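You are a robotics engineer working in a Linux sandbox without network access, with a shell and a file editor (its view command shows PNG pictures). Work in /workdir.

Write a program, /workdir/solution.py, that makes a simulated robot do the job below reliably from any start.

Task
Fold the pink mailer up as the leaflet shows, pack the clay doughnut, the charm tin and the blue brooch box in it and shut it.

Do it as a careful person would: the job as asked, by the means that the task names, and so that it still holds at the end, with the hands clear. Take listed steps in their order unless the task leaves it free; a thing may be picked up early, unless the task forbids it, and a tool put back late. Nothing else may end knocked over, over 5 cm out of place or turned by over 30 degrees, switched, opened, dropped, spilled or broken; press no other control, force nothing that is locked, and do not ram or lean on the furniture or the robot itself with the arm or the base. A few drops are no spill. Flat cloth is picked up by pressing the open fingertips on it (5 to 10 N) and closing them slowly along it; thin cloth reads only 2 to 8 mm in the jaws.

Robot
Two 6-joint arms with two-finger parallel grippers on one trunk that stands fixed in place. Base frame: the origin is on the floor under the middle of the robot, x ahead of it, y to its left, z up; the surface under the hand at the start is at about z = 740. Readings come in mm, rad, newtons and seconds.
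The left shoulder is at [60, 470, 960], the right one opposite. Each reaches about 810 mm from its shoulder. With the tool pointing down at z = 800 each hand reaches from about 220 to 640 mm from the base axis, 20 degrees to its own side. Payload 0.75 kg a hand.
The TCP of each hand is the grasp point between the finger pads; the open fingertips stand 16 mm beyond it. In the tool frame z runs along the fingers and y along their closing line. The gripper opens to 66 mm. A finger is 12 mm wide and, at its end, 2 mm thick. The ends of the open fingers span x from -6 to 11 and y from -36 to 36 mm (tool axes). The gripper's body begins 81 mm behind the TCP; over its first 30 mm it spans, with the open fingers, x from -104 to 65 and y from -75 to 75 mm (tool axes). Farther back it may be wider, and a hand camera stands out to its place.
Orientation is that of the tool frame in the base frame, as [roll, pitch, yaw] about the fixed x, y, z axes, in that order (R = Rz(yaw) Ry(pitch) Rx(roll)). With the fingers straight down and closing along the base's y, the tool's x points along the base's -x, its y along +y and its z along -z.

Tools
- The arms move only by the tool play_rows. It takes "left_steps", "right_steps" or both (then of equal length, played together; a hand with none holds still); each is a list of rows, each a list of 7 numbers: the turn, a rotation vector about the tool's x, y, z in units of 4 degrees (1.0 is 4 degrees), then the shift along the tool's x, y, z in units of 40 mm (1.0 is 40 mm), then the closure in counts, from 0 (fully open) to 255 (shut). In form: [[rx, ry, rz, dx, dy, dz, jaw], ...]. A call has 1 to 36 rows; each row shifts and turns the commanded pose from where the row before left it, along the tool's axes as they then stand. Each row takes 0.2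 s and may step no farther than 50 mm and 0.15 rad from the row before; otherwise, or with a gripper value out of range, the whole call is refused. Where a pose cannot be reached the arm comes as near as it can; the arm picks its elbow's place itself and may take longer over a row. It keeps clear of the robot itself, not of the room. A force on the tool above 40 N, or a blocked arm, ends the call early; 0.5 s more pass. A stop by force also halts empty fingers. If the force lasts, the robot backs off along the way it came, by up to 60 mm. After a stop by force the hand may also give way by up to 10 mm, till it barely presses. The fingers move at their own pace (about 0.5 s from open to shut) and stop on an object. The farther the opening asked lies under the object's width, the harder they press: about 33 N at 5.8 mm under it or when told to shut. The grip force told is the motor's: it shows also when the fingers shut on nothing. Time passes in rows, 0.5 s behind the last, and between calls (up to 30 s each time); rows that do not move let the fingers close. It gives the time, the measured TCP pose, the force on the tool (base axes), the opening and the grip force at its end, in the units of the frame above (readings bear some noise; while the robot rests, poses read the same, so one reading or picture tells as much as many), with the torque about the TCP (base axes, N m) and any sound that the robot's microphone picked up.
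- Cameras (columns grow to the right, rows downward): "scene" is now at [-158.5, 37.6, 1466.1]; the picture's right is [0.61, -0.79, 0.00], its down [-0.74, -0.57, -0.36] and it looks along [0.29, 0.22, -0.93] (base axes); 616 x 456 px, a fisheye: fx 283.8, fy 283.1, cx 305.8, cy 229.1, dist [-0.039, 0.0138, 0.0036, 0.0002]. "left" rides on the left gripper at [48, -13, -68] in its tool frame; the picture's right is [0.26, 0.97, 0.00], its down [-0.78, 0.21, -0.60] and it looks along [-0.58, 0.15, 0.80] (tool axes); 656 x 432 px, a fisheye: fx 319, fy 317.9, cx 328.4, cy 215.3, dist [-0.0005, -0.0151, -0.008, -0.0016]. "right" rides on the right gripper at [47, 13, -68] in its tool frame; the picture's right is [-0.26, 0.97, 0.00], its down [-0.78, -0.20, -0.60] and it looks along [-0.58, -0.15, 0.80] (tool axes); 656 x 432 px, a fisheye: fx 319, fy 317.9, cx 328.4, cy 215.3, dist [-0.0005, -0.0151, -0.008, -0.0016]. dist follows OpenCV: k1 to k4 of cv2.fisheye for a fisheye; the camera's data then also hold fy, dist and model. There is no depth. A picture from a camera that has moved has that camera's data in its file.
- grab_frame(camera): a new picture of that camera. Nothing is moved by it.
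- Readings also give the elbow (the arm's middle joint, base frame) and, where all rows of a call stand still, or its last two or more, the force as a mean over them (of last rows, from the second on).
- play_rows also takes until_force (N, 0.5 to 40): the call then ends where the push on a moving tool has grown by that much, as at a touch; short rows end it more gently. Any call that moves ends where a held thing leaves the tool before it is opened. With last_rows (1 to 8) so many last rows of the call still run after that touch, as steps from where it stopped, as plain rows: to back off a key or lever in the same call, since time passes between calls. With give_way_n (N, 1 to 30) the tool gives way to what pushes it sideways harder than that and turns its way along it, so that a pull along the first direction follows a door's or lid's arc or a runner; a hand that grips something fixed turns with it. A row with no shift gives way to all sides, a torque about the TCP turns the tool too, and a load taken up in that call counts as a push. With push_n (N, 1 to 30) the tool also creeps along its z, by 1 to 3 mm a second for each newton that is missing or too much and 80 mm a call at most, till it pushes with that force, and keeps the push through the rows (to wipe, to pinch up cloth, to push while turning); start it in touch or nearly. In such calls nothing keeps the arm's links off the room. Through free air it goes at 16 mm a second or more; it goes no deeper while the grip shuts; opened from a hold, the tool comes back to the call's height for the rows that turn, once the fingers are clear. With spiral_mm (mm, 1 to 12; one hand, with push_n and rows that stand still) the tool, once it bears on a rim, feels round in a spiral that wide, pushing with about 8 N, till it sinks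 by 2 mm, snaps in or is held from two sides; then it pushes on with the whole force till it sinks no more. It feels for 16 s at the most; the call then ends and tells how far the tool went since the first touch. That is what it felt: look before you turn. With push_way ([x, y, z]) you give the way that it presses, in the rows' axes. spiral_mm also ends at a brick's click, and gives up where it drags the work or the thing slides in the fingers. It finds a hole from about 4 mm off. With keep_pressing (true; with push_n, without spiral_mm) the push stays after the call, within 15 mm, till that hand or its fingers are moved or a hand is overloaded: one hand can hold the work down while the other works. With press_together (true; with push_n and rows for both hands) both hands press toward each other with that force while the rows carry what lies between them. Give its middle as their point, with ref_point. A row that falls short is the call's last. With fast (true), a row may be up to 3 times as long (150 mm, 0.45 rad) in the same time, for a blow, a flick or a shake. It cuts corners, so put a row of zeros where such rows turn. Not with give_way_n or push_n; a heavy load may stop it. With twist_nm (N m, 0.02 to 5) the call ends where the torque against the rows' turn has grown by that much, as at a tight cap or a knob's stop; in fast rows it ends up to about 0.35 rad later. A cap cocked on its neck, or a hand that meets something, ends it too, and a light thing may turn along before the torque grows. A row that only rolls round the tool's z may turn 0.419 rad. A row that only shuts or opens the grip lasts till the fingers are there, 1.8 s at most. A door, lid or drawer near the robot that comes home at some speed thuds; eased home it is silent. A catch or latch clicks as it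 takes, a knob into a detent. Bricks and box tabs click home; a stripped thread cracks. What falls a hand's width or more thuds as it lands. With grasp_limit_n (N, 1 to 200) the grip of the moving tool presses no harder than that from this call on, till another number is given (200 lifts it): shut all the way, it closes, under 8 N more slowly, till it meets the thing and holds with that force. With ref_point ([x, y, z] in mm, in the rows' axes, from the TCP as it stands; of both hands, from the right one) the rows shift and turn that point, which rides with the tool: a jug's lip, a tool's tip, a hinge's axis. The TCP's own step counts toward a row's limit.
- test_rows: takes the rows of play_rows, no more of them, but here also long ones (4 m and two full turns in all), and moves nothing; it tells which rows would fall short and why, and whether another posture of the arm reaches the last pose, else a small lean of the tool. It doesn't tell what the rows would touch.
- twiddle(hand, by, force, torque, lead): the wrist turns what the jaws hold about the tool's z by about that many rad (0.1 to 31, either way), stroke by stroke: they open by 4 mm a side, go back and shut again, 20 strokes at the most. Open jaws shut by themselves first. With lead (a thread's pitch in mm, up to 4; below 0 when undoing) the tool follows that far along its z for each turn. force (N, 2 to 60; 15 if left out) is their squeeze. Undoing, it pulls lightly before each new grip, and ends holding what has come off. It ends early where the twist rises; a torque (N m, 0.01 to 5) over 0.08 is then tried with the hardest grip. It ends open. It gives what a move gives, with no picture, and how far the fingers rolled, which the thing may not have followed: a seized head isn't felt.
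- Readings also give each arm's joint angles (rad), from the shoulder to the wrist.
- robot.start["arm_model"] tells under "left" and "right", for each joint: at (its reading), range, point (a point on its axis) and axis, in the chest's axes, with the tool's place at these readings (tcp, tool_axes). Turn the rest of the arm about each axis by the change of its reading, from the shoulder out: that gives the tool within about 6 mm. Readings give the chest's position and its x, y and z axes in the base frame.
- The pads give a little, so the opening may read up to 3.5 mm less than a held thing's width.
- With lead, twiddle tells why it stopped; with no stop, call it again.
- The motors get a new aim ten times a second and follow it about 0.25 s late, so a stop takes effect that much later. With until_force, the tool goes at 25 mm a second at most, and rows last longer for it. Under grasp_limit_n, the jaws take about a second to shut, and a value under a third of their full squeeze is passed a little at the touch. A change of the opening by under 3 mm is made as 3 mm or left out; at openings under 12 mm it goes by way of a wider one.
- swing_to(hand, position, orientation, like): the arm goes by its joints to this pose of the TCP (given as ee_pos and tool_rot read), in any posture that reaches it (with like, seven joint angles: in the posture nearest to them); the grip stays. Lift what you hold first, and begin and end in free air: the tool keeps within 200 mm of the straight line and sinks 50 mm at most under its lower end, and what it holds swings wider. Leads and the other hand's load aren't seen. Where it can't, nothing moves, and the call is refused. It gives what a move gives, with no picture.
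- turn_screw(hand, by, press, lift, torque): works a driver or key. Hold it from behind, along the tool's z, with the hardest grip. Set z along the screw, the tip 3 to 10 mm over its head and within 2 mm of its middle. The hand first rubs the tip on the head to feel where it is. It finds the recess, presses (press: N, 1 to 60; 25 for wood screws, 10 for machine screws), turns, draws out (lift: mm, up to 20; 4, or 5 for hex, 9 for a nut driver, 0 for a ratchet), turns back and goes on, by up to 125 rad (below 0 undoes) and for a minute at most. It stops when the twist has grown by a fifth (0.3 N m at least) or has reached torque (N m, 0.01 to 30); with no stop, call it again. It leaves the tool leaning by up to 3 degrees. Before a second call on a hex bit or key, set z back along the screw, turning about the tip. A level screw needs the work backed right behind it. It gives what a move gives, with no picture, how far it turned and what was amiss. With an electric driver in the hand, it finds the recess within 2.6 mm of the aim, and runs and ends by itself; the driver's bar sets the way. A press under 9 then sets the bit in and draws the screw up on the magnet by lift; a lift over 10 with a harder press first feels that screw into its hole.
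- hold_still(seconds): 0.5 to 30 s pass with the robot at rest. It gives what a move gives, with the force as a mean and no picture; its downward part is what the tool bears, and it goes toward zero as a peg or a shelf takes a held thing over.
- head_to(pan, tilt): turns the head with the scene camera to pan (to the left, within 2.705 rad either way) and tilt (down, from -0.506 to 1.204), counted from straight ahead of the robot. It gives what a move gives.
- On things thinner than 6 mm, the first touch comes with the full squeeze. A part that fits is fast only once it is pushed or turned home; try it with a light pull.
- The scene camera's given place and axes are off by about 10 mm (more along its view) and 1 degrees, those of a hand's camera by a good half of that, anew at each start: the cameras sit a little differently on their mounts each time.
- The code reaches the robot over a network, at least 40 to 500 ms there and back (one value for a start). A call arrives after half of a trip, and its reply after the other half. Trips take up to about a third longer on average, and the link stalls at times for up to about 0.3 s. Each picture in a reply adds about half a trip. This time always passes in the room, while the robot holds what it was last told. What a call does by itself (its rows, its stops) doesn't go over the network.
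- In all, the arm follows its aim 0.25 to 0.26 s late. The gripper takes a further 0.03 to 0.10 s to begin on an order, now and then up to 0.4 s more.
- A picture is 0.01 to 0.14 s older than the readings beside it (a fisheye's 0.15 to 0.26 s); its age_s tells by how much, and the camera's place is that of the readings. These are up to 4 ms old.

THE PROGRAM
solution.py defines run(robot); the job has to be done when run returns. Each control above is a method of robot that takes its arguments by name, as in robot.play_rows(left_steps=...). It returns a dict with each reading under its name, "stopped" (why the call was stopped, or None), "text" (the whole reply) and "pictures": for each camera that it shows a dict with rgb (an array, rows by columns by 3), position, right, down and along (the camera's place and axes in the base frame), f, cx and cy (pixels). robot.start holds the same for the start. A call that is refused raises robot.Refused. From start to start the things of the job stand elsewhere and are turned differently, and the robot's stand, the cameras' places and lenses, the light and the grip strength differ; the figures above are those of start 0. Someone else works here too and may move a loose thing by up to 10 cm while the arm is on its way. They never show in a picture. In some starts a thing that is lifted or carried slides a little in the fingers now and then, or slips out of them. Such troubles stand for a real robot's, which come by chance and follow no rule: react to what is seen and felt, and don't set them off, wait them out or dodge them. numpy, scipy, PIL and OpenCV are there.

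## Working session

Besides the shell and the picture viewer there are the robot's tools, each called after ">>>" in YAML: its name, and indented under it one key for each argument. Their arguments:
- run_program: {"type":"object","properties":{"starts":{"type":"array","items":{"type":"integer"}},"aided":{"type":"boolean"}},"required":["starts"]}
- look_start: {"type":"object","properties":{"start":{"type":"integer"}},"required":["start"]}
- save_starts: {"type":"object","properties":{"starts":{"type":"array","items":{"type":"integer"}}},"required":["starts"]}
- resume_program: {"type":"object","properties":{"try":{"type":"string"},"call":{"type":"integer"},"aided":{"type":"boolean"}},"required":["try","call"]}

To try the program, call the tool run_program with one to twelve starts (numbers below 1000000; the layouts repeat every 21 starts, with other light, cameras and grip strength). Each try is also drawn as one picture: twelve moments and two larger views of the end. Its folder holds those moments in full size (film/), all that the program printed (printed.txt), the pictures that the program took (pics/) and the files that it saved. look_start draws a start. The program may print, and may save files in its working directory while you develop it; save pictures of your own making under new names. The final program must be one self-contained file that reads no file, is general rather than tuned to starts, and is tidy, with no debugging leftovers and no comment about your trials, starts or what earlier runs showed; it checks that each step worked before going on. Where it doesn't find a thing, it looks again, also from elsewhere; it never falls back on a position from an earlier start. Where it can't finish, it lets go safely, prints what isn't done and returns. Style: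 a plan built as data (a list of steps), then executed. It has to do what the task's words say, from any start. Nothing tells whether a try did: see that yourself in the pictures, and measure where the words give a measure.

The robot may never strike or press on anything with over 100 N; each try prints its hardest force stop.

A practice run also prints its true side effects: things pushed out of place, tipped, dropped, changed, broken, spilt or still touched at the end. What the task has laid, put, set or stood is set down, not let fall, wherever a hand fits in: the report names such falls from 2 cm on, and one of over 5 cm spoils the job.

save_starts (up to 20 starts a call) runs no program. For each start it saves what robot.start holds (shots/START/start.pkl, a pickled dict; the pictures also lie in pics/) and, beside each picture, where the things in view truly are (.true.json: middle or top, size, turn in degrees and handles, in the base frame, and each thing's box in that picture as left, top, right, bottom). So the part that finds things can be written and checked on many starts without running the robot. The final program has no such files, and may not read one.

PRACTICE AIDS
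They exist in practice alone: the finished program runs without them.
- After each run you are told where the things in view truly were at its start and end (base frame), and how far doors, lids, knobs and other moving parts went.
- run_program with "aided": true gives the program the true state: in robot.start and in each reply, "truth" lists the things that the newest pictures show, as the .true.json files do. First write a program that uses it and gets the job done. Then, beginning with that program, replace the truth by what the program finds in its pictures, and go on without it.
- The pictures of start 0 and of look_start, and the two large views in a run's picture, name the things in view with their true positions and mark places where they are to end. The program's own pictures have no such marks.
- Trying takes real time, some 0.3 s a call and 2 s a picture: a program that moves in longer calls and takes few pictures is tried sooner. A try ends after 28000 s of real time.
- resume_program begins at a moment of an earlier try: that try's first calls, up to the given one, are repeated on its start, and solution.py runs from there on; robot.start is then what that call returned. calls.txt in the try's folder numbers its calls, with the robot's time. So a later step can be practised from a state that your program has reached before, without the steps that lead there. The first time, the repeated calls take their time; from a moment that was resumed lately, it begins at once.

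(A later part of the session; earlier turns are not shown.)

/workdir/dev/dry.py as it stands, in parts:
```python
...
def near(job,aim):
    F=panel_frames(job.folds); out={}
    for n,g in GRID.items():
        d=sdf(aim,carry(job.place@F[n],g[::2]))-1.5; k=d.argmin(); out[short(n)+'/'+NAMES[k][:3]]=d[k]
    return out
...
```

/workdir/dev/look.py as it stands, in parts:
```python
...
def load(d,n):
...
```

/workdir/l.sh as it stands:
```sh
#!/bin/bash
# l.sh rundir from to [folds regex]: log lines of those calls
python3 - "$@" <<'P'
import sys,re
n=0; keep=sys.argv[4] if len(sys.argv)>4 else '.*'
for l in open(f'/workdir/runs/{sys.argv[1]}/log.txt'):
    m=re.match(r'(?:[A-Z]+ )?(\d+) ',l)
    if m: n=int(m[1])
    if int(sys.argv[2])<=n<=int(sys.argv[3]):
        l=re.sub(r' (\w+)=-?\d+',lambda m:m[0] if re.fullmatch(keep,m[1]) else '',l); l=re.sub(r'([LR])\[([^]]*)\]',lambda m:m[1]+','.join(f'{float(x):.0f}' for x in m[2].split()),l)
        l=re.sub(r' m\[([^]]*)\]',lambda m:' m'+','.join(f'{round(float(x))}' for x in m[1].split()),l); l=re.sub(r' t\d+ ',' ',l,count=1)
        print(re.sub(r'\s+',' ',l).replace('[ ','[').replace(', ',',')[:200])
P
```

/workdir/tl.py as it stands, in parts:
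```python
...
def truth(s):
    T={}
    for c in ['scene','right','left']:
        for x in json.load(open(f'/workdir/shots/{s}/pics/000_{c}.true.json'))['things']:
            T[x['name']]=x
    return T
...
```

```bash
cd /workdir && ./l.sh 055_start40 535 580 none; cat dev/faults.py; cat dev/dbg.py
```

```text
535 withdraw:9 L-18,-32,37 m0,-2,1 F[-1 1 0] w0.0 M[371,50,741]a1 
536 withdraw:12 L-25,-30,115 m-1,0,1 F[1 -1 -4] w0.0 M[374,48,741]a3 
537 recover:5 L-26,-30,150 m-1,0,1 F[2 -2 -4] w0.0 M[374,48,741]a3 
538 withdraw:9 R-117,-447,256 m-1,-1,-1 F[0 0 1] w47.9 M[374,48,741]a3 
539 recover:5 R-116,-447,255 m0,0,-2 F[-2 -1 -2] w47.9 M[374,48,741]a3 
540 send:7 M[374,48,741]a3 
542 review:8 L-34,219,189 m0,0,-1 F[-5 3 0] w65.8 R-42,-204,187 m0,-3,-3 F[-4 -5 0] w65.8 M[374,48,741]a3 
LOOK 543 review:10 lrs 1569/1789~0.9 err [-1.4 -1.3 0.1] 
546 pack:4 L-45,190,98 m0,0,-2 F[0 0 3] w65.8 M[374,48,741]a3 
547 look_inside:3 L-62,0,93 m0,0,1 F[-2 6 1] w65.8 M[374,48,741]a3 
FIND 548 look_inside:6 charm t c2.0 true [348.0,57.0,753.0] -70.0 0 [-1.3 -2. ] 70 0.86; 
549 look_inside:3 L-62,0,93 m0,0,1 F[-2 6 0] w65.8 M[374,48,741]a3 
FIND 550 look_inside:6 clay do c2.0 true [400.0,50.0,752.0] 5.0 0 [0.7 -1. ] -5 0.82; 
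FIND 550 look_inside:6 charm t c2.0 true [348.0,57.0,753.0] -70.0 0 [-1.3 0. ] 70 0.85; 
551 shove:3 R-0,-171,128 m0,-1,-2 F[0 0 2] w39.8 M[374,48,741]a3 
552 shove:4 R-27,-82,63 m0,-2,-1 F[-3 -3 3] w13.7 M[374,48,741]a3 
553 shove:6 R-22,-77,59 m4,3,6 F[-1 1 17] w13.7 M[374,47,745]a3t2 
554 shove:7 L-24,12,37 m2,1,1 F[-6 7 0] w0.0 M[374,47,744]a3t1 
555 shove:8 L-18,-31,25 m0,-1,3 F[-5 8 4] w0.0 M[374,46,741]a3 
556 shove:10 L-22,-29,83 m-1,1,-1 F[3 -6 -4] w0.0 M[374,46,741]a3 
557 let_go:6 R-27,-81,97 m-1,-1,-1 F[4 3 -4] w13.7 M[372,43,742]a3 
558 let_go:9 R-40,-180,128 m1,0,0 F[5 4 -4] w13.7 M[372,43,742]a3 
559 stand_by:2 R-29,-216,141 m1,-1,1 F[0 -1 -4] w65.8 M[372,43,742]a3 
560 look_inside:3 L-63,-2,92 m0,-2,0 F[3 -8 -3] w0.0 M[372,43,742]a3 
FIND 561 look_inside:6 clay do c2.0 true [398.0,45.0,752.0] 5.0 0 [-1.3 -2. ] -5 0.79; 
FIND 561 look_inside:6 charm t c2.0 true [351.0,14.0,753.0] -70.0 0 [-0.3 -1. ] 70 0.89; 
562 pack:21 L-23,-30,9 m0,3,-1 F[-2 2 2] w52.9 M[372,43,742]a3 
563 pack:22 L-22,-34,11 m1,-1,1 F[-4 8 2] w52.9 M[372,43,742]a3 
564 shut_gently:3 L-22,-34,11 m1,-1,1 F[-5 8 2] w43.1 M[372,43,741]a3 
565 shut_gently:3 L-22,-34,11 m1,-1,1 F[-4 8 2] w43.1 M[372,43,741]a3 
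566 set_down:1 L-16,-32,22 m2,-1,2 F[2 -4 -4] w43.1 HELD(-0.9 -0.3 -2.4) M[372,43,742]a3 
567 set_down:2 L-18,-29,20 m0,1,0 F[4 -5 -2] w43.1 HELD(-0.5 -0.6 -2.7) M[372,43,742]a3 
568 set_down:3 L-18,-29,10 m0,1,0 F[-1 2 6] w43.1 HELD( 0.2 -0.9 -3. ) M[372,43,741]a3 
569 set_down:6 L-19,-27,6 m-1,3,-4 F[1 0 1] w52.1 M[372,43,742]a3 
570 put_in:4 L-21,-29,85 m0,1,1 F[4 -10 -3] w52.1 M[372,43,742]a3 
571 pack:24 L-45,190,100 m0,0,0 F[3 -6 -2] w52.1 M[372,43,742]a3 
== 25 pack the blue brooch box (call 571,t1022) M[372,43,742]a3 
572 send:7 M[372,43,742]a3 
573 pick_up:8 L-24,353,107 m2,0,1 F[1 0 -5] w66.1 M[372,43,742]a3 
FIND 574 look_closely:4 blue br c3.0 true [327.0,401.0,750.0] 112.0 0 [-2. 0.] 8 0.85; 
FIND 574 look_closely:5 blue br c1.5 true [327.0,401.0,750.0] 112.0 0 [-2. 0.] -2 0.88; 
575 pick_up:15 L-30,354,45 m0,1,0 F[1 0 3] w66.1 M[372,43,742]a3 
FIND 576 look_closely:4 blue br c3.0 true [327.0,401.0,750.0] 112.0 0 [-2. 0.] -7 0.87; 
FIND 576 look_closely:5 blue br c1.5 true [327.0,401.0,750.0] 112.0 0 [-2. 0.] 3 0.92; 
577 pick_up:15 L-32,356,6 m-1,0,-1 F[0 0 1] w66.1 M[372,43,742]a3 
578 shut_gently:3 L-31,358,6 m-1,2,-2 F[2 0 1] w42.3 M[372,43,742]a3 
579 shut_gently:3 L-33,358,6 m-3,2,-1 F[0 -1 3] w35.3 M[372,43,742]a3 
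580 shut_gently:3 L-33,358,6 m-3,2,-1 F[0 0 4] w35.3 M[372,43,742]a3 
STARTS=[[415, 392, 1020, 287, -34, 1073], [347, 285, 1075, 342, -84, 1010], [430, 356, 989, 368, -656, 936], [360, 290, 1011, 285, -44, 1044], [374, 184, 982, 332, -120, 1043], [405, 426, 1033, 350, -37, 1000], [333, 311, 1019, 390, -614, 936], [440, 337, 1023, 289, -9, 1074], [408, 310, 1038, 352, -19, 973], [355, 281, 982, 281, -64, 1032], [371, 268, 1000, 345, -70, 1009], [364, 205, 1043, 332, -117, 1016], [352, 224, 1052, 283, -55, 1050], [314, 161, 1033, 339, -98, 1036], [352, 226, 1054, 348, -52, 1014], [314, 163, 1062, 343, -80, 1006], [416, 335, 1000, 285, -46, 1070], [459, 292, 968, 369, -659, 1034], [354, 425, 972, 288, 5, 1036], [406, 307, 1058, 348, -51, 987], [363, 348, 1001, 287, -27, 1054]]

TODO=[]
_run0=run
def run(robot):
    k=int(np.abs(np.array(STARTS)-[*robot.start['left_ee_pos'],*robot.start['right_ee_pos']]).sum(1).argmin()); TODO[:]=FAULTS.get(k,'').split(); log('FAULTS',k,TODO); return _run0(robot)
def due(f):
    if f in TODO: TODO.remove(f); log('STOP inject',f); return True
_draw=draw_down
def draw_down(hand):
    if not due('open'+hand.name[0].upper()): return _draw(hand)
    hand.work(*[astride_side(hand,15,30,40)]*3,astride_side(hand,40,40,60),astride_side(hand,90,20,66),speed=60); hand.go(hand.at((-25,140,115),UPRIGHT))
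_span=span_ears
def span_ears(hand):
    keep=spanning; k=1.25 if due('tight') else 0.6 if due('loose') else 1
    globals()['spanning']=lambda h,t:keep(h,t*k)
    try: _span(hand)
    finally: globals()['spanning']=keep
_pinch=pinch_tuck
def pinch_tuck(job): return _pinch(job)+(9 if due('catch') else 26 if due('outside') else 0)
_carry=carry_through; _play=Rig.play; SLIP=[]
def carry_through(hand,thing,*aims,curved=False):
    who=sys._getframe(1).f_code.co_name; who='in' if who=='bring' and len(aims)>1 else who
    for f in list(TODO):
        if f.startswith(f'{thing.name[:2]}:{who}:') and due(f): SLIP.append((float(f.split(':')[2]),hand.arm.opening+8))
    _carry(hand,thing,*aims,curved=curved)
def play(self,aims,**o):
    if SLIP:
        f,w=SLIP.pop(); (h,a),=aims.items(); n=int(f*len(a)); a+=[Aim(a[-1].tip,0) for _ in range(16)]
        for x in a[n:n+3]: x.opening=w
    _play(self,aims,**o)
Rig.play=play
# ---- development harness
import sys, pickle, time, base64, zlib, traceback
np.set_printoptions(precision=1, suppress=True, linewidth=220)
LOG=[]; REC=[]
def log(*a): LOG.append(' '.join(str(x) for x in a))
TN={'front wall':'front','back wall':'back','lid':'lid','tuck flap':'tuck'}
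for _h in ('left','right'):
    for _a,_b in (('front ear','front ear'),('back ear','back ear'),('lid wing','wing'),('outer wall','outer'),('wall top','top'),('inner wall','inner')): TN[_h+' '+_a]=_h+' '+_b
def short(n): return n.replace('left ','L').replace('right ','R').replace('front ear','fe').replace('back ear','be').replace('outer','o').replace('inner','i').replace('top','t').replace('wing','w')
def fmt(f,lim=0.6): return ' '.join(f'{short(k)}={f[k]:.0f}' for k in CREASES if k in f and abs(f[k])>lim)
class Spy:
    def __init__(s,robot): s.r=robot; s.start=robot.start; s.Refused=robot.Refused; s.n=0; s.job=None; s.folds={}; s.now={}; s.things={}; s.t=0; s.see(robot.start)
    def see(s,rep):
        s.now={}
        if 'left_ee_pos' in rep: s.last=rep
        for t in rep.get('truth') or []:
            if 'now' in t: s.now[TN[t['name'][12:]]]=t['now']
            else: s.things[t['name']]=t
        s.folds.update(s.now)
    def state(s):
        m=s.things.get('pink mailer')
        return (f"M{[int(v) for v in m['centre']]}a{m['yaw']+90:.0f}"+(f"t{m['tilt']}" if m['tilt'] else '')+' '+fmt(s.now)) if m else ''
    def __getattr__(s,name):
        def call(**kw):
            rep=getattr(s.r,name)(**kw); s.n+=1; s.see(rep); s.t=rep.get('t',s.t); s.name=name; s.kw=kw; s.rep=rep
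            REC.append((s.n,name,kw,rep)); return rep
        return call
_take=Rig.take
def take2(self,reply):
    s=self.robot
    try: _take(self,reply)
    except Trouble as e: log('STOP',s.n,e); raise
    o=f'{s.n} t{s.t:.0f} {where()}'; B=inverse(s.job.place) if s.job is not None and s.job.place is not None else np.eye(4)
    for h,a in self.arms.items():
        if h+'_steps' in s.kw: o+=f" {h[0].upper()}{(B@a.tip)[:3,3]} m{a.miss} F{a.force.round().astype(int)} w{a.opening:.1f}"
        if s.job is not None and s.job.hands[h].taken_at is not None:
            o+=''.join(f" HELD{carry(inverse(a.tip),np.array(t['centre']))}".replace('[','(').replace(']',')') for t in reply.get('truth') or [] if 'mailer' not in t['name'] and np.linalg.norm(a.tip[:3,3]-t['centre'])<30)
    log(o,s.state(),reply.get('heard') or '',reply['stopped'] or ''); return reply
Rig.take=take2
def where():
    f=sys._getframe(1)
    while f and (f.f_code.co_name in ("take2","take","play",'move','go','work','fly','rest','settle','look','look2','fold','<lambda>','carry_through','together','swing','view','picture','require','init2','search2')): f=f.f_back
    return f'{f.f_code.co_name}:{f.f_lineno-f.f_code.co_firstlineno}'
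def init2(self,*a): Exception.__init__(self,*a); log('TROUBLE',JOB[0].rig.robot.n,where(),*a,'|',JOB[0].rig.robot.state())
Trouble.__init__=init2
JOB=[]
_look=Job.look; _fit=Job.fit
def fit2(self,*a): f=_fit(self,*a); FITS.append(f); return f
Job.fit=fit2; FITS=[]
def look2(self,*cams,**k):
    FITS.clear(); s=self.rig.robot; n0=s.n; LOOKS[n0+1]=dump(self,True)
    try: _look(self,*cams,**k)
    finally:
        P,f=true_state(s.rep,s.folds); F=max(FITS[1:] or FITS,key=lambda f:f.score); e=inverse(P)@F.mailer.place if P is not None else np.full((4,4),np.nan)
        log(f'LOOK {n0+1} {where()}',''.join(c[0] for c in cams),*[f'{x.support[0]:.0f}/{x.support[1]}~{x.doubt[:2].max():.1f}' for x in FITS],'err',np.r_[e[:2,3],heading(e)],fmt({c:F.mailer.folds[c]-s.now[c] for c in s.now},5),*([f'{c}:{F.mailer.folds[c]:.1f}/{s.folds.get(c)}' for c in ('front','back','lid')] if 'span' in where() else []))
Job.look=look2; LOOKS={}
_view=Job.view
def view2(self,c): v=_view(self,c); REC[-1][2]['eye']=v.eye; return v
Job.view=view2
_search=Thing.search
def search2(self,picture,eye,area,cell,*a):
    F=_search(self,picture,eye,area,cell,*a)
    if JOB:
        s=JOB[0].rig.robot; t=s.things.get(self.name)
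        if t: log(f'FIND {s.n} {where()} {self.name[:7]} c{cell} true',t['centre'],t['yaw'],t['tilt'],*[f"{f[:2,3]-t['centre'][:2]} {(heading(f)-t['yaw']+90)%180-90:.0f} {sc:.2f};" for f,sc in zip(F[:2],self.scores)])
    return F
Thing.search=search2
def dump(job,light=False):
    d={k:v for k,v in job.__dict__.items() if k not in ('rig','hands','survey')}
    return pickle.dumps(plain(dict(job=d,arms=job.rig.arms,holding={h:x.holding for h,x in job.hands.items()},survey=None if light or job.survey is None else {k:v for k,v in job.survey.__dict__.items() if k!='arms'})))
def plain(o):
    if isinstance(o,dict): return {k:plain(v) for k,v in o.items() if k!='rgb'}
    if type(o) in (list,tuple): return type(o)(plain(v) for v in o)
    if type(o).__name__ in ('Arm','Aim','Picture'): return {'__cls':type(o).__name__,**plain(o.__dict__)}
    return o
def unplain(o):
    if isinstance(o,dict):
        d={k:unplain(v) for k,v in o.items() if k!='__cls'}
        if '__cls' not in o: return d
        x=object.__new__(globals()[o['__cls']]); x.__dict__.update(d); return x
    if type(o) in (list,tuple): return type(o)(unplain(v) for v in o)
    return o
def revive(b,robot=None):
    d=unplain(pickle.loads(b)); keep=Arm.__init__; Arm.__init__=lambda self,h,s:self.__dict__.update(d['arms'][h].__dict__)
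    job=Job(robot or type('R',(),{'start':None})); Arm.__init__=keep; job.__dict__.update(d['job'])
    for h,x in d['holding'].items(): job.hands[h].holding=x
    if d['survey']: job.survey=object.__new__(Survey); job.survey.__dict__.update(d['survey'],arms=job.rig.arms)
    return job
MARKS={}
def key(rep): return tuple(np.round([*rep['left_ee_pos'],*rep['right_ee_pos']]))
_carry_out=carry_out
class Enough(Exception): pass
def carry_out(job,action,*a):
    i=next((i for i,p in enumerate(FULL) if p[1:]==(action,*a)),None); s=job.rig.robot
    if i is not None:
        MARKS[i]=(s.n,dump(job),key(s.last),dict(s.folds),i); log(f'== {i} {FULL[i][0]} (call {s.n}, t{s.t:.0f})',s.state())
        if i==UNTIL: raise Enough
    return _carry_out(job,action,*a)
_run=run; FULL=list(PLAN)
def run(robot):
    spy=Spy(robot); t0=time.time(); keep=Job
    if STATE:
        spy.n,b,_,f,i=min(pickle.loads(zlib.decompress(base64.b64decode(STATE))),key=lambda m:np.abs(np.subtract(m[2],key(robot.start))).sum())
        job=revive(b,spy); spy.folds={**f,**spy.folds}; PLAN[:]=FULL[i:]
    else: job=Job(spy)
    spy.job=job; JOB[:]=[job]; globals()['Job']=type('J',(),{'__new__':lambda *a:job,'recover':keep.recover}); globals()['print']=lambda *a:log('PRINT',*a)
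    try:
        if 'relook' in spy.folds:
            del spy.folds['relook']; job.survey=True; job.view('scene'); job.folds.update(spy.folds); job.look(*CAMERAS,anywhere=True)
        _run(spy)
    except Enough: pass
    except Exception: log('ERROR',traceback.format_exc())
    log('END',f't{spy.t:.0f}',spy.state(),*[f"{n[:7]}{[int(v) for v in carry(inverse(job.place),t['centre'])]}t{t['tilt']}" for n,t in spy.things.items() if 'mailer' not in n and job.place is not None],'real',round(time.time()-t0),'cpu',round(time.process_time()))
    open('log.txt','w').write('\n'.join(LOG)+'\n'); pickle.dump(MARKS,open('marks.pkl','wb')); pickle.dump(LOOKS,open('looks.pkl','wb'))
    for n,name,kw,rep in REC:
        for p in rep.get('pictures',{}).values(): p['rgb']=cv2.imencode('.jpg',np.asarray(p['rgb']),[cv2.IMWRITE_JPEG_QUALITY,96,cv2.IMWRITE_JPEG_SAMPLING_FACTOR,cv2.IMWRITE_JPEG_SAMPLING_FACTOR_444])[1]
    pickle.dump(REC,open('rec.pkl','wb'))
CEN={'floor':(0,0),'front':(-83,0),'back':(83,0),'lid':(164.5,0),'tuck':(242.3,0)}
for _h,_s in SIDE.items():
    for _n,(_x,_y) in {'wing':(165.6,96.3),'back ear':(81.7,109.6),'front ear':(-81.7,109.6),'outer':(0,115),'top':(0,144.8),'inner':(0,174.2)}.items(): CEN[_h+' '+_n]=(_x,_s*_y)
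def true_state(rep,folds=None):
    T={('floor' if t['name']=='pink mailer' else TN.get(t['name'][12:])):t for t in rep.get('truth') or [] if t['name'].startswith('pink')}; T.pop(None,None)
    f=dict(folds or {}); f.update({n:t['now'] for n,t in T.items() if 'now' in t}); F=panel_frames(f)
    ok=lambda n: n=='floor' or (n in T and ok(PANELS[n][0]))
    N=[n for n in T if ok(n)]
    if len(N)<3: return None,f
    a=np.array([carry(F[n],(*CEN[n],1.5))[:2] for n in N]); b=np.array([T[n]['centre'][:2] for n in N])
    ac,bc=a-a.mean(0),b-b.mean(0); t=np.arctan2((ac[:,0]*bc[:,1]-ac[:,1]*bc[:,0]).sum(),(ac*bc).sum())
    return on_table(*(b.mean(0)-turn(Z*t)[:2,:2]@a.mean(0)),np.degrees(t)),f
```

```bash
cd /workdir && cat tl.py; ls shots; cat dev/ed.py; for d in runs/055_*; do echo $d $(grep -m1 '^== 0' $d/log.txt | cut -c1-100); done; python3 - <<'P'
from tl import *
for s in range(21):
    try:
        T=truth(s); m=[t for t in (T.values() if isinstance(T,dict) else T) if t['name']=='pink mailer'][0]; print(s,m['centre'],m['yaw'])
    except Exception as e: print(s,e)
P
```

```text
import json,pickle,numpy as np
def truth(s):
    T={}
    for c in ['scene','right','left']:
        for x in json.load(open(f'/workdir/shots/{s}/pics/000_{c}.true.json'))['things']:
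            T[x['name']]=x
    return T
def start(s): return pickle.load(open(f'/workdir/shots/{s}/start.pkl','rb'))
0
1
10
11
12
13
14
15
16
17
18
19
2
20
3
4
5
6
7
8
9
def sub(p,a,b,n=1):
    p='/workdir/src/'+p; s=open(p).read(); assert s.count(a)>=1,(p,a); assert n!=1 or s.count(a)==1,(p,a,s.count(a)); open(p,'w').write(s.replace(a,b))
def between(p,a,b,new):
    p='/workdir/src/'+p; s=open(p).read(); i=s.index(a); j=s.index(b,i) if b else len(s); open(p,'w').write(s[:i]+new+s[j:])
runs/055_start40 == 0 find the mailer and calibrate on it (call 0, t0) M[290, 93, 741]a7
runs/055_start43 == 0 find the mailer and calibrate on it (call 0, t0) M[271, 151, 741]a32
runs/055_start45 == 0 find the mailer and calibrate on it (call 0, t0) M[303, 159, 741]a-6
runs/055_start46 == 0 find the mailer and calibrate on it (call 0, t0) M[251, 25, 741]a15
runs/055_start47 == 0 find the mailer and calibrate on it (call 0, t0) M[332, 218, 741]a-21
runs/055_start49 == 0 find the mailer and calibrate on it (call 0, t0) M[321, 183, 741]a-3
runs/055_start50 == 0 find the mailer and calibrate on it (call 0, t0) M[352, 174, 741]a5
runs/055_start51 == 0 find the mailer and calibrate on it (call 0, t0) M[318, 175, 741]a-32
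runs/055_start52 == 0 find the mailer and calibrate on it (call 0, t0) M[427, 168, 741]a30
runs/055_start53 == 0 find the mailer and calibrate on it (call 0, t0) M[360, 47, 741]a30
runs/055_start54 == 0 find the mailer and calibrate on it (call 0, t0) M[315, 82, 741]a11
runs/055_start55 == 0 find the mailer and calibrate on it (call 0, t0) M[334, 76, 741]a-10
0 [255.0, 162.0, 741.0] -64.0
1 [271.0, 151.0, 741.0] -58.0
2 [320.0, 81.0, 741.0] -74.0
3 [303.0, 159.0, 741.0] -96.0
4 [251.0, 25.0, 741.0] -75.0
5 [332.0, 218.0, 741.0] -110.0
6 [287.0, 189.0, 741.0] -90.0
7 [321.0, 183.0, 741.0] -93.0
8 [352.0, 174.0, 741.0] -85.0
9 [318.0, 175.0, 741.0] -122.0
10 [427.0, 168.0, 741.0] -60.0
11 [360.0, 47.0, 741.0] -60.0
12 [315.0, 82.0, 741.0] -79.0
13 [334.0, 77.0, 741.0] -100.0
14 [292.0, 147.0, 741.0] -102.0
15 [356.0, 134.0, 741.0] -86.0
16 [381.0, 203.0, 741.0] -91.0
17 [378.0, 130.0, 741.0] -89.0
18 [329.0, 188.0, 741.0] -80.0
19 [290.0, 93.0, 741.0] -83.0
20 [327.0, 283.0, 741.0] -103.0
```

```bash
cd /workdir && cat src/d_rig.py
```

```text
# ---------------------------------------------------------------- moving the soft arms

STIFFNESS = np.array([48.0, 265, 227, 78, 37, 10.4])            # N m per rad
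SAG = np.array([0, 3.6, 1.5, 5, 6, 0]) / 1000                   # rad that a joint sinks per N m of weight
FRICTION = np.array([2.8, 5, 5, 3, 4, 3]) / 1000                # rad by which an unloaded joint trails
FRICTION_GROWTH = np.array([0, 0.28, 0.15, 0, 0, 0])            # per N m of weight
MOST_ROWS = 36
CALIBRATION_SPREAD = np.array([10, 10, 10, 40, 40, 50, 5, 5, 2, 9, 8, 11, 10, 10, 10.0])


class Aim:
    """Where the fingertips are to be: their pose, the opening, and the force that they exert."""

    def __init__(self, tip, opening=None, force=(0, 0, 0)):
        self.tip, self.opening, self.force = tip, opening, np.asarray(force, float)


class Arm:
    """One arm: its calibration, and the commands that make up for its friction and softness."""

    def __init__(self, hand, start):
        self.hand, self.bow = hand, 1
        self.calibration = np.zeros(15)     # joint offsets, shift of the base, nudge of the camera
        self.trail = np.zeros(6)            # the way that each joint last moved, from -1 to 1
        self.habits = np.c_[np.zeros(6), FRICTION]      # each joint's offset and friction, learnt on the way
        self.doubt = np.array([np.diag([0.008, 0.15 * f]) ** 2 for f in FRICTION])
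        self.read(start)
        self.told_mount = inverse(self.reading) @ Picture(start["pictures"][hand]).told
        self.aim = Aim(self.tip, OPEN)
        self.command = self.reading

    def read(self, reply):
        axes = Rotation.from_euler("xyz", reply[self.hand + "_tool_rot"]).as_matrix()
        self.reading = pose(reply[self.hand + "_ee_pos"], axes)
        self.motors = joints(self.hand, self.reading, self.bow)
        self.opening = reply[self.hand + "_grip_width"]
        self.force = np.array(reply[self.hand + "_wrist_force"])

    def tool(self, motors, calibration):
        return pose(calibration[6:9]) @ forward(self.hand, motors + calibration[:6] / 1000)

    def mount(self, calibration):
        return pose(calibration[9:12]) @ self.told_mount @ nudge(np.r_[0, 0, 0, calibration[12:]])

    @property
    def tip(self):
        return self.tool(self.motors, self.calibration) @ pose(TIP)

    @property
    def eye(self):
        return self.tool(self.motors, self.calibration) @ self.mount(self.calibration)

    @property
    def miss(self):
        return self.tip[:3, 3] - self.aim.tip[:3, 3]

    def motors_for(self, tip):
        tcp = pose(-self.calibration[6:9]) @ tip @ pose(-TIP)
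        return joints(self.hand, tcp, self.bow) - self.calibration[:6] / 1000

    def leg(self, a, b):
        """The straight way from aim a to aim b, rolling the way that the wrist allows: its length and turn too."""
        za, zb = a.tip[:3, 2], b.tip[:3, 2]
        swing = unit(np.cross(za, zb)) * np.arccos(np.clip(za @ zb, -1, 1))
        roll = turn_of((turn(swing) @ a.tip[:3, :3]).T @ b.tip[:3, :3])[2]
        wrist = (self.motors_for(b.tip) - self.motors_for(a.tip))[5]
        roll += 2 * np.pi * np.round((wrist - roll) / (2 * np.pi))
        shift = b.tip[:3, 3] - a.tip[:3, 3]

        def part(t):
            tip = pose(a.tip[:3, 3] + t * shift, turn(t * swing) @ a.tip[:3, :3] @ turn(Z * t * roll))
            return Aim(tip, b.opening, a.force + t * (b.force - a.force))

        return part, np.linalg.norm(shift), np.hypot(np.linalg.norm(swing), roll)

    def curve(self, a, b):
        """Like leg, but with every joint turning evenly."""
        first, last = self.motors_for(a.tip), self.motors_for(b.tip)

        def part(t):
            return Aim(self.tool(first + t * (last - first), self.calibration) @ pose(TIP), b.opening)

        tips = [part(t).tip for t in np.linspace(0, 1, 9)]
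        steps = [inverse(one) @ other for one, other in zip(tips, tips[1:])]
        return (part, 8 * max(np.linalg.norm(step[:3, 3]) for step in steps),
                max(8 * max(np.linalg.norm(turn_of(step)) for step in steps), np.abs(last - first).max() / 2))

    def row(self, aim, motors_before):
        """The row that takes the fingertips to the aim, and the motors' angles there."""
        motors = self.motors_for(aim.tip)
        self.trail = np.clip(self.trail + (motors - motors_before) / 0.0015, -1, 1)
        tcp, points, axes = chain(self.hand, motors)
        torque = np.cross(axes, carry(tcp, TIP) - points) @ aim.force / 1000
        load, terms = self.lag_terms(motors)
        wanted = forward(self.hand, motors - SAG * load + (terms * self.habits).sum(1) + torque / STIFFNESS)
        step = inverse(self.command) @ wanted
        rotation, shift = turn_of(step), step[:3, 3]
        rotation = rotation * min(1, 0.148 / (np.linalg.norm(rotation) + 1e-9))
        shift = shift * min(1, 49 / (np.linalg.norm(shift) + 1e-9))
        self.command, self.aim = self.command @ pose(shift, turn(rotation)), aim
        jaw = int(round(255 * np.clip(1 - aim.opening / OPEN, 0, 1)))
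        return [*map(float, np.degrees(rotation) / 4), *map(float, shift / 40), jaw], motors

    def lag_terms(self, motors):
        """The arm's weight on each joint, and the factors of its offset and its friction."""
        tcp, points, axes = chain(self.hand, motors)
        links = ((7.8, points[1:3].mean(0), 2), (7.4, points[2:4].mean(0), 3), (7.4, points[3] + 85 * tcp[:3, 2], 6))
        load = -sum(weight * np.cross(axes, middle - points)[:, 2] * (np.arange(6) < borne_by)
                    for weight, middle, borne_by in links) / 1000
        return load, np.c_[np.ones(6), self.trail * (1 + FRICTION_GROWTH * np.abs(load))]

    def learn(self):
        """One step of a Kalman filter for each joint, after a move that ended in free air."""
        motors = self.motors_for(self.aim.tip)
        _, terms = self.lag_terms(motors)
        self.doubt[:, 0, 0] += 0.0009 ** 2
        spread = np.einsum("jab,jb->ja", self.doubt, terms)
        noise = np.where(np.abs(self.trail) > 0.99, 0.0028, 0.02)
        gain = spread / ((spread * terms).sum(1) + noise ** 2)[:, None]
        self.habits += gain * np.clip(motors - self.motors, -0.02, 0.02)[:, None]
        self.doubt -= gain[:, :, None] * spread[:, None]


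class Rig:
    """Both arms and the cameras."""

    def __init__(self, robot):
        self.robot = robot
        self.arms = {hand: Arm(hand, robot.start) for hand in SIDE}
        self.heard = ""

    def take(self, reply):
        for arm in self.arms.values():
            arm.read(reply)
        self.heard += str(reply.get("heard") or "")
        if reply["stopped"]:
            for arm in self.arms.values():
                arm.command = arm.reading
            if "left the tool" not in reply["stopped"]:
                for arm in self.arms.values():
                    arm.aim = Aim(arm.tip, arm.aim.opening)
                raise Trouble("a move was stopped: " + reply["stopped"])
        return reply

    def send(self, hand, tcp):
        """Command a pose outright. Rows only add to the commanded pose, which a stop leaves unknown."""
        arm = self.arms[hand]
        like = np.insert(joints(hand, tcp, arm.bow) * np.where([1, 0, 0, 1, 0, 1], -SIDE[hand], 1), 2, 0)
        for _ in range(3):
            reply = self.robot.swing_to(hand=hand, position=tcp[:3, 3].tolist(), like=like.tolist(),
                                        orientation=Rotation.from_matrix(tcp[:3, :3]).as_euler("xyz").tolist())
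            if not self.take(reply)["stopped"]:
                arm.command = tcp
                return

    def swing(self, hand, tip, bow):
        arm = self.arms[hand]
        arm.bow = bow
        self.send(hand, forward(hand, arm.motors_for(tip)))
        arm.aim, arm.trail = Aim(arm.tip, arm.aim.opening), np.zeros(6)

    def move(self, ways, speed=150.0, free=True, curved=False, **options):
        """Take each hand through its aims, in step with the other, at speed mm per second."""
        ways = {hand: [self.arms[hand].aim] + (way if isinstance(way, list) else [way]) for hand, way in ways.items()}
        aims = {hand: [] for hand in ways}
        last = max(map(len, ways.values())) - 1
        for index in range(1, last + 1):
            legs = {}
            for hand, way in ways.items():
                a, b = way[min(index, len(way)) - 1], way[min(index, len(way) - 1)]
                b.opening = a.opening if b.opening is None else b.opening
                legs[hand] = (Arm.curve if curved else Arm.leg)(self.arms[hand], a, b)
            count = max(int(np.ceil(max(1, length / (0.2 * speed), angle / 0.125))) for _, length, angle in legs.values())
            stages = list(np.arange(1, count + 1) / count)
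            if index == last and max(length for _, length, _ in legs.values()) > 5 * count:
                stages.insert(-1, 1 - 0.25 / count)
            for hand, (part, _, _) in legs.items():
                aims[hand] += [part(t) for t in stages]
        self.play(aims, **options)
        if free:
            for hand in aims:
                self.arms[hand].learn()

    def play(self, aims, **options):
        """Play one row for each aim. Card that shifts in the jaws stops a call, which is then taken up again."""
        while any(aims.values()):
            passed = {hand: [(arm.command, arm.aim)] for hand, arm in self.arms.items()}
            steps = {hand + "_steps": [] for hand in aims}
            for hand, way in aims.items():
                arm = self.arms[hand]
                motors = arm.motors if len(way) == 1 else arm.motors_for(arm.aim.tip)
                for aim in way[:MOST_ROWS]:
                    row, motors = arm.row(aim, motors)
                    steps[hand + "_steps"].append(row)
                    passed[hand].append((arm.command, aim))
            reply = self.take(self.robot.play_rows(**steps, **options))
            if "out of reach" in reply["text"]:
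                for hand in aims:
                    self.swing(hand, pose(5 * Z) @ self.arms[hand].tip, self.arms[hand].bow)
                raise Trouble("a pose was out of reach")
            stop = re.search(r"row (\d+)", reply["stopped"] or "")
            done = int(stop[1]) if stop else MOST_ROWS
            for hand, states in passed.items() if reply["stopped"] else ():
                command, self.arms[hand].aim = states[:done + 1][-1]
                self.send(hand, command)
            aims = {hand: way[done:] for hand, way in aims.items()}

    def settle(self, *hands, tolerance=1.2, tries=4):
        """Correct hands in free air until they are where they were sent."""
        for _ in range(tries):
            off = [hand for hand in hands if np.linalg.norm(self.arms[hand].miss) > tolerance]
            if not off:
                return
            self.move({hand: self.arms[hand].aim for hand in off})

    def picture(self, camera):
        return Picture(self.robot.grab_frame(camera=camera)["pictures"][camera])

    def turn_head(self, pan, tilt):
        self.take(self.robot.head_to(pan=float(pan), tilt=tilt))

    def rest(self, seconds=0.5):
        self.take(self.robot.hold_still(seconds=seconds))


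# ---------------------------------------------------------------- calibration on the flat blank

class Survey:
    """Finds the arms' joint offsets and the cameras' mounts from sightings of the flat blank."""

    def __init__(self, arms, place):
        self.arms = arms
        self.places = [place]
        self.sightings, self.finger_pictures, self.fingers = [], {}, {}
        self.solve()

    def add(self, hand, picture):
        arm = self.arms[hand]
        sighting = sight_blank(picture, inverse(self.places[-1]) @ arm.eye, (50, 35, 22, 14, 8, 5, 3))
        if sighting is None:
            return False
        eye, covariance = sighting
        weight = np.linalg.cholesky(np.linalg.inv(covariance + np.diag([0.09] * 3 + [2.5] * 3))).T
        self.sightings.append((hand, arm.motors, len(self.places) - 1, inverse(eye), weight))
        if arm.opening > OPEN - 3:
            self.finger_pictures[hand] = picture, arm.opening
        return True

    def forget_last_place(self):
        self.sightings = [sighting for sighting in self.sightings if sighting[2] < len(self.places) - 1]
        self.solve()

    def add_fingers(self):
        for reach in (12, 4):
            for hand, (picture, opening) in self.finger_pictures.items():
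                arm = self.arms[hand]
                self.fingers[hand] = picture, *find_finger_edges(picture, arm.mount(arm.calibration), opening, reach)
            self.solve()

    def solve(self):
        def unpack(v):
            return dict(zip(SIDE, v[:30].reshape(2, 15))), [on_table(*place) for place in v[30:].reshape(-1, 3)]

        def misses(v):
            calibrations, places = unpack(v)
            parts = [c / CALIBRATION_SPREAD for c in calibrations.values()] + [(v - guess)[30:] / 100]
            for hand, motors, index, seen, weight in self.sightings:
                arm, c = self.arms[hand], calibrations[hand]
                parts.append(weight @ nudge_of(seen @ inverse(places[index]) @ arm.tool(motors, c) @ arm.mount(c)))
            for hand, (picture, points, pixels, across) in self.fingers.items():
                mount = self.arms[hand].mount(calibrations[hand])
                parts.append(((picture.project(mount, points) - pixels) * across).sum(1) / 2)
            return np.concatenate(parts)

        guess = np.concatenate([arm.calibration for arm in self.arms.values()]
                               + [[*place[:2, 3], heading(place)] for place in self.places])
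        fit = least_squares(misses, guess, loss="soft_l1", f_scale=3, x_scale="jac", max_nfev=15)
        calibrations, self.places = unpack(fit.x)
        for hand, arm in self.arms.items():
            motors = arm.motors_for(arm.aim.tip)
            arm.calibration = calibrations[hand]
            arm.aim.tip = arm.tool(motors, arm.calibration) @ pose(TIP)
        return np.sqrt(np.mean(fit.fun ** 2))
```

```bash
cd /workdir; grep -l -i "has been moved\|not where it was" runs/*/log.txt | head -30; grep -h -i "TROUBLE.*\(has been moved\|not where it was\)" runs/04[5-9]*/log.txt runs/05*/log.txt | cut -c1-150
```

```text
runs/047_start0/log.txt
runs/049_start22/log.txt
runs/049_start23/log.txt
runs/049_start24/log.txt
runs/049_start25/log.txt
runs/049_start28/log.txt
runs/049_start41/log.txt
runs/050_start29/log.txt
runs/050_start32/log.txt
runs/051_start44/log.txt
runs/051_start45/log.txt
runs/051_start48/log.txt
runs/055_start55/log.txt
TROUBLE 39 look_closely:6 the charm tin is not where it was | M[255, 162, 741]a26 
TROUBLE 517 shut_lid:40 the mailer has been moved | M[261, 41, 741]a12 front=90 back=91 lid=45 tuck=-4 Lw=95 Lo=90 Lt=90 Rw=93 Ro=90 Rt=92 Ri=87
TROUBLE 39 look_closely:6 the charm tin is not where it was | M[320, 82, 741]a16 
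TROUBLE 59 look_closely:6 the charm tin is not where it was | M[320, 82, 741]a16 
TROUBLE 79 look_closely:6 the charm tin is not where it was | M[320, 82, 741]a16 
TROUBLE 99 look_closely:6 the charm tin is not where it was | M[320, 82, 741]a16 
TROUBLE 447 look_closely:6 the charm tin is not where it was | M[366, 43, 741]a0 front=90 lid=1 tuck=51 Lw=93 Lo=90 Lt=80 Li=99 Rfe=90 Rw=93 Rt=92 Ri=
TROUBLE 464 look_closely:6 the charm tin is not where it was | M[366, 43, 741]a0 front=90 lid=1 tuck=51 Lw=93 Lo=90 Lt=80 Li=99 Rw=93 Rt=92 Ri=87
TROUBLE 481 look_closely:6 the charm tin is not where it was | M[366, 43, 741]a0 front=90 lid=1 tuck=51 Lw=93 Lo=90 Lt=80 Li=99 Rw=93 Rt=92 Ri=87
TROUBLE 498 look_closely:6 the charm tin is not where it was | M[366, 43, 741]a0 front=90 lid=1 tuck=51 Lw=93 Lo=90 Lt=80 Li=99 Rw=93 Rt=92 Ri=87
TROUBLE 59 look_closely:6 the charm tin is not where it was | M[251, 25, 741]a15 
TROUBLE 77 look_closely:6 the charm tin is not where it was | M[251, 25, 741]a15 
TROUBLE 97 look_closely:6 the charm tin is not where it was | M[251, 25, 741]a15 
TROUBLE 117 look_closely:6 the charm tin is not where it was | M[251, 25, 741]a15 
TROUBLE 59 look_closely:6 the charm tin is not where it was | M[321, 183, 741]a-3 
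TROUBLE 79 look_closely:6 the charm tin is not where it was | M[321, 183, 741]a-3 
TROUBLE 99 look_closely:6 the charm tin is not where it was | M[321, 183, 741]a-3 
TROUBLE 119 look_closely:6 the charm tin is not where it was | M[321, 183, 741]a-3 
TROUBLE 477 look_closely:6 the charm tin is not where it was | M[374, 43, 741]a2 front=90 lid=2 tuck=51 Lw=94 Lo=90 Lt=92 Li=87 Rw=94 Rt=92 Ri=87
TROUBLE 36 look_closely:6 the clay doughnut is not where it was | M[352, 174, 741]a5 
TROUBLE 55 look_closely:6 the clay doughnut is not where it was | M[352, 174, 741]a5 
TROUBLE 72 look_closely:6 the clay doughnut is not where it was | M[352, 174, 741]a5 
TROUBLE 89 look_closely:6 the clay doughnut is not where it was | M[352, 174, 741]a5 
TROUBLE 38 look_closely:6 the charm tin is not where it was | M[360, 47, 741]a30 
TROUBLE 488 pick_up:16 the clay doughnut has been moved | M[369, 44, 741]a1 lid=1 tuck=58 Lw=93 Lo=90 Lt=92 Li=87 Rfe=90 Rw=94 Ro=90 Rt=92 Ri=87
TROUBLE 480 pick_up:16 the blue brooch box has been moved | M[368, 45, 741]a1 front=90 back=90 lid=1 tuck=58 Lw=93 Lo=90 Lt=92 Li=87 Rw=94 Rt=92
TROUBLE 558 pinch_tuck:22 the mailer has been moved | M[425, 52, 741]a-3 front=89 lid=58 tuck=64 Lfe=90 Lw=93 Lo=90 Lt=92 Li=87 Rw=94 Ro=90 Rt=92 Ri=8
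TROUBLE 504 pick_up:16 the blue brooch box has been moved | M[359, 54, 741]a2 front=90 back=90 lid=1 tuck=58 Lfe=90 Lw=93 Lo=90 Lt=93 Li=86 Rw=93
TROUBLE 359 lock_side:13 the mailer has been moved | M[341, 18, 741]a4 Lbe=82 Lo=52 Lt=36 Li=71 Rfe=91 Rbe=42 Ro=1 Rt=1 Ri=1
```

```bash
cd /workdir && cat > dev/jumps.py <<'P'
import sys,pickle,numpy as np
for d in sys.argv[1:]:
    try: R=pickle.load(open(d+'/rec.pkl','rb'))
    except Exception as e: continue
    last={}; near={}
    for n,name,kw,rep in R:
        if 'left_ee_pos' in rep:
            for k,(c,_) in last.items():
                near[k]=min(near.get(k,1e9),*[np.linalg.norm(np.subtract(rep[h+'_ee_pos'],c)) for h in ('left','right')])
        for t in rep.get('truth') or []:
            if 'now' in t: continue
            k=t['name']; c=np.array(t['centre'])
            if k in last and np.linalg.norm(c-last[k][0])>8 and near.get(k,1e9)>(150 if 'mailer' in k else 28):
                print(d[-11:],k,last[k][1],n,last[k][0],c,'near',round(min(near.get(k,1e9),999)))
            last[k]=(c,n); near[k]=min([np.linalg.norm(np.subtract(rep[h+'_ee_pos'],c)) for h in ('left','right')]) if 'left_ee_pos' in rep else near.get(k,1e9)
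P
python3 dev/jumps.py runs/049_* runs/05[0-5]_* | head -70
```

```text
Traceback (most recent call last):
  File "/workdir/dev/jumps.py", line 12, in <module>
    k=t['name']; c=np.array(t['centre'])
                            ~^^^^^^^^^^
KeyError: 'centre'
```

```bash
cd /workdir && sed -i "s/if 'now' in t: continue/if 'now' in t or 'centre' not in t: continue/" dev/jumps.py && python3 dev/jumps.py runs/049_* runs/05[0-5]_* | head -70
```

```text
049_start22 pink mailer 493 494 [388.  47. 741.] [366.  47. 741.] near 162
049_start22 clay doughnut 493 494 [415.  49. 752.] [397.  51. 752.] near 143
049_start22 charm tin 493 494 [370.  17. 753.] [349.  17. 753.] near 164
049_start22 blue brooch box 493 494 [367.  75. 753.] [345.  75. 753.] near 160
049_start22 pink mailer 495 496 [363.  48. 742.] [354.  46. 741.] near 165
049_start22 clay doughnut 495 496 [394.  53. 752.] [385.  50. 752.] near 144
049_start22 charm tin 495 496 [346.  17. 753.] [337.  14. 753.] near 168
049_start22 blue brooch box 495 496 [341.  75. 753.] [332.  73. 753.] near 167
049_start22 pink mailer 497 498 [352.  45. 741.] [340.  44. 741.] near 163
049_start22 clay doughnut 497 498 [383.  50. 752.] [372.  49. 752.] near 143
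049_start22 charm tin 497 498 [335.  14. 753.] [324.  12. 753.] near 165
049_start22 blue brooch box 497 498 [330.  73. 753.] [318.  71. 753.] near 163
049_start22 pink mailer 498 499 [340.  44. 741.] [322.  41. 742.] near 158
049_start22 clay doughnut 498 499 [372.  49. 752.] [353.  48. 752.] near 138
049_start22 charm tin 498 499 [324.  12. 753.] [308.   7. 753.] near 159
049_start22 blue brooch box 498 499 [318.  71. 753.] [298.  67. 753.] near 157
049_start22 pink mailer 499 500 [322.  41. 742.] [303.  38. 741.] near 151
049_start22 clay doughnut 499 500 [353.  48. 752.] [337.  46. 752.] near 132
049_start22 charm tin 499 500 [308.   7. 753.] [292.   3. 753.] near 154
049_start22 blue brooch box 499 500 [298.  67. 753.] [280.  63. 753.] near 153
049_start22 clay doughnut 500 501 [337.  46. 752.] [327.  44. 752.] near 124
049_start22 charm tin 500 501 [292.   3. 753.] [282.   1. 753.] near 148
049_start22 blue brooch box 500 501 [280.  63. 753.] [269.  61. 753.] near 148
049_start22 blue brooch box 502 503 [269.  61. 753.] [279.  65. 753.] near 116
049_start22 clay doughnut 505 506 [338.  44. 752.] [300.  47. 752.] near 74
049_start22 charm tin 505 506 [291.   5. 753.] [255.   6. 753.] near 92
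049_start22 blue brooch box 505 506 [284.  67. 753.] [244.  69. 753.] near 88
049_start22 pink mailer 589 590 [242.  37. 741.] [264.  66. 741.] near 192
049_start22 charm tin 589 590 [231.   2. 753.] [243.  36. 753.] near 184
049_start22 blue brooch box 589 590 [224.  66. 753.] [253. 101. 753.] near 175
049_start22 clay doughnut 516 592 [295.  48. 752.] [299.  60. 752.] near 124
049_start22 clay doughnut 618 619 [297.  69. 752.] [283.  83. 752.] near 120
049_start22 charm tin 618 619 [244.  40. 753.] [233.  48. 753.] near 98
049_start22 blue brooch box 618 619 [249. 106. 753.] [232. 116. 753.] near 95
049_start27 charm tin 632 633 [335.  20. 753.] [319.  19. 753.] near 86
049_start27 blue brooch box 632 633 [329.  84. 753.] [319.  85. 753.] near 81
049_start27 charm tin 638 639 [319.  18. 753.] [310.  21. 753.] near 80
049_start27 blue brooch box 638 639 [318.  85. 753.] [309.  88. 753.] near 71
049_start27 blue brooch box 678 679 [307.  87. 753.] [297.  87. 753.] near 81
049_start27 blue brooch box 684 685 [297.  86. 753.] [289.  88. 753.] near 71
049_start27 blue brooch box 730 731 [281.  85. 753.] [273.  87. 753.] near 71
049_start28 charm tin 57 58 [499. -17. 750.] [441. -32. 750.] near 53
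049_start28 charm tin 58 59 [441. -32. 750.] [415. -39. 750.] near 59
050_start30 pink mailer 572 573 [369.  48. 741.] [360.  49. 741.] near 150
050_start30 clay doughnut 572 573 [393.  51. 752.] [385.  53. 752.] near 135
050_start30 charm tin 572 573 [347.  20. 753.] [339.  22. 753.] near 151
050_start30 blue brooch box 572 573 [349.  77. 753.] [341.  79. 753.] near 148
050_start30 clay doughnut 577 578 [385.  53. 752.] [373.  54. 752.] near 102
050_start30 charm tin 577 578 [339.  22. 753.] [326.  20. 753.] near 73
050_start30 blue brooch box 577 578 [341.  79. 753.] [327.  82. 753.] near 80
050_start30 clay doughnut 578 579 [373.  54. 752.] [354.  54. 752.] near 93
050_start30 charm tin 578 579 [326.  20. 753.] [307.  21. 753.] near 68
050_start30 blue brooch box 578 579 [327.  82. 753.] [308.  84. 753.] near 76
050_start30 clay doughnut 583 584 [354.  54. 752.] [335.  66. 752.] near 110
050_start30 charm tin 583 584 [307.  21. 753.] [282.  36. 753.] near 115
050_start30 blue brooch box 583 584 [308.  84. 753.] [287. 100. 753.] near 116
050_start30 pink mailer 588 589 [307.  66. 742.] [297.  87. 741.] near 164
050_start30 clay doughnut 588 589 [335.  66. 752.] [324.  82. 752.] near 154
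050_start30 charm tin 588 589 [281.  35. 753.] [262.  68. 753.] near 162
050_start30 blue brooch box 588 589 [286. 100. 753.] [284. 126. 753.] near 157
050_start30 blue brooch box 604 605 [284. 126. 753.] [291. 130. 753.] near 97
050_start30 clay doughnut 611 612 [331.  78. 752.] [339.  75. 752.] near 115
050_start30 charm tin 611 612 [267.  66. 753.] [275.  65. 753.] near 94
050_start30 blue brooch box 611 612 [293. 125. 753.] [303. 124. 753.] near 97
050_start30 clay doughnut 614 615 [340.  75. 752.] [323.  92. 752.] near 122
050_start30 charm tin 614 615 [275.  64. 753.] [257.  80. 753.] near 95
050_start30 blue brooch box 614 615 [303. 123. 753.] [283. 141. 753.] near 101
050_start30 blue brooch box 636 637 [283. 141. 753.] [293. 144. 753.] near 102
050_start30 clay doughnut 643 644 [329.  87. 752.] [340.  82. 752.] near 115
050_start30 charm tin 643 644 [262.  78. 753.] [272.  75. 753.] near 95Exception ignored on flushing sys.stdout:
BrokenPipeError: [Errno 32] Broken pipe
```

```bash
cd /workdir && python3 dev/jumps.py runs/049_* runs/05[0-5]_* | awk '{n=0; for(i=1;i<=NF;i++) if($i ~ /^[0-9]+$/ && n==0){n=$i}; if(n<495) print}' | grep -v 049_start22 | head -50
```

```text
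049_start28 charm tin 57 58 [499. -17. 750.] [441. -32. 750.] near 53
049_start28 charm tin 58 59 [441. -32. 750.] [415. -39. 750.] near 59
050_start32 charm tin 36 37 [554. -90. 750.] [ 501. -157.  750.] near 50
051_start38 pink mailer 420 421 [355.  45. 747.] [362.  48. 743.] near 155
051_start44 clay doughnut 486 487 [ 498. -454.  749.] [ 547. -412.  749.] near 50
051_start45 blue brooch box 478 479 [511. 413. 750.] [510. 471. 750.] near 51
051_start45 blue brooch box 479 480 [510. 471. 750.] [510. 490. 750.] near 81
051_start45 blue brooch box 480 481 [510. 490. 750.] [510. 505. 750.] near 81
055_start49 charm tin 483 484 [352.   1. 753.] [361.  -1. 753.] near 45
055_start51 clay doughnut 90 91 [ 328. -403.  782.] [ 327. -403.  758.] near 29
055_start54 clay doughnut 483 484 [351.  46. 752.] [380.  43. 755.] near 40
```

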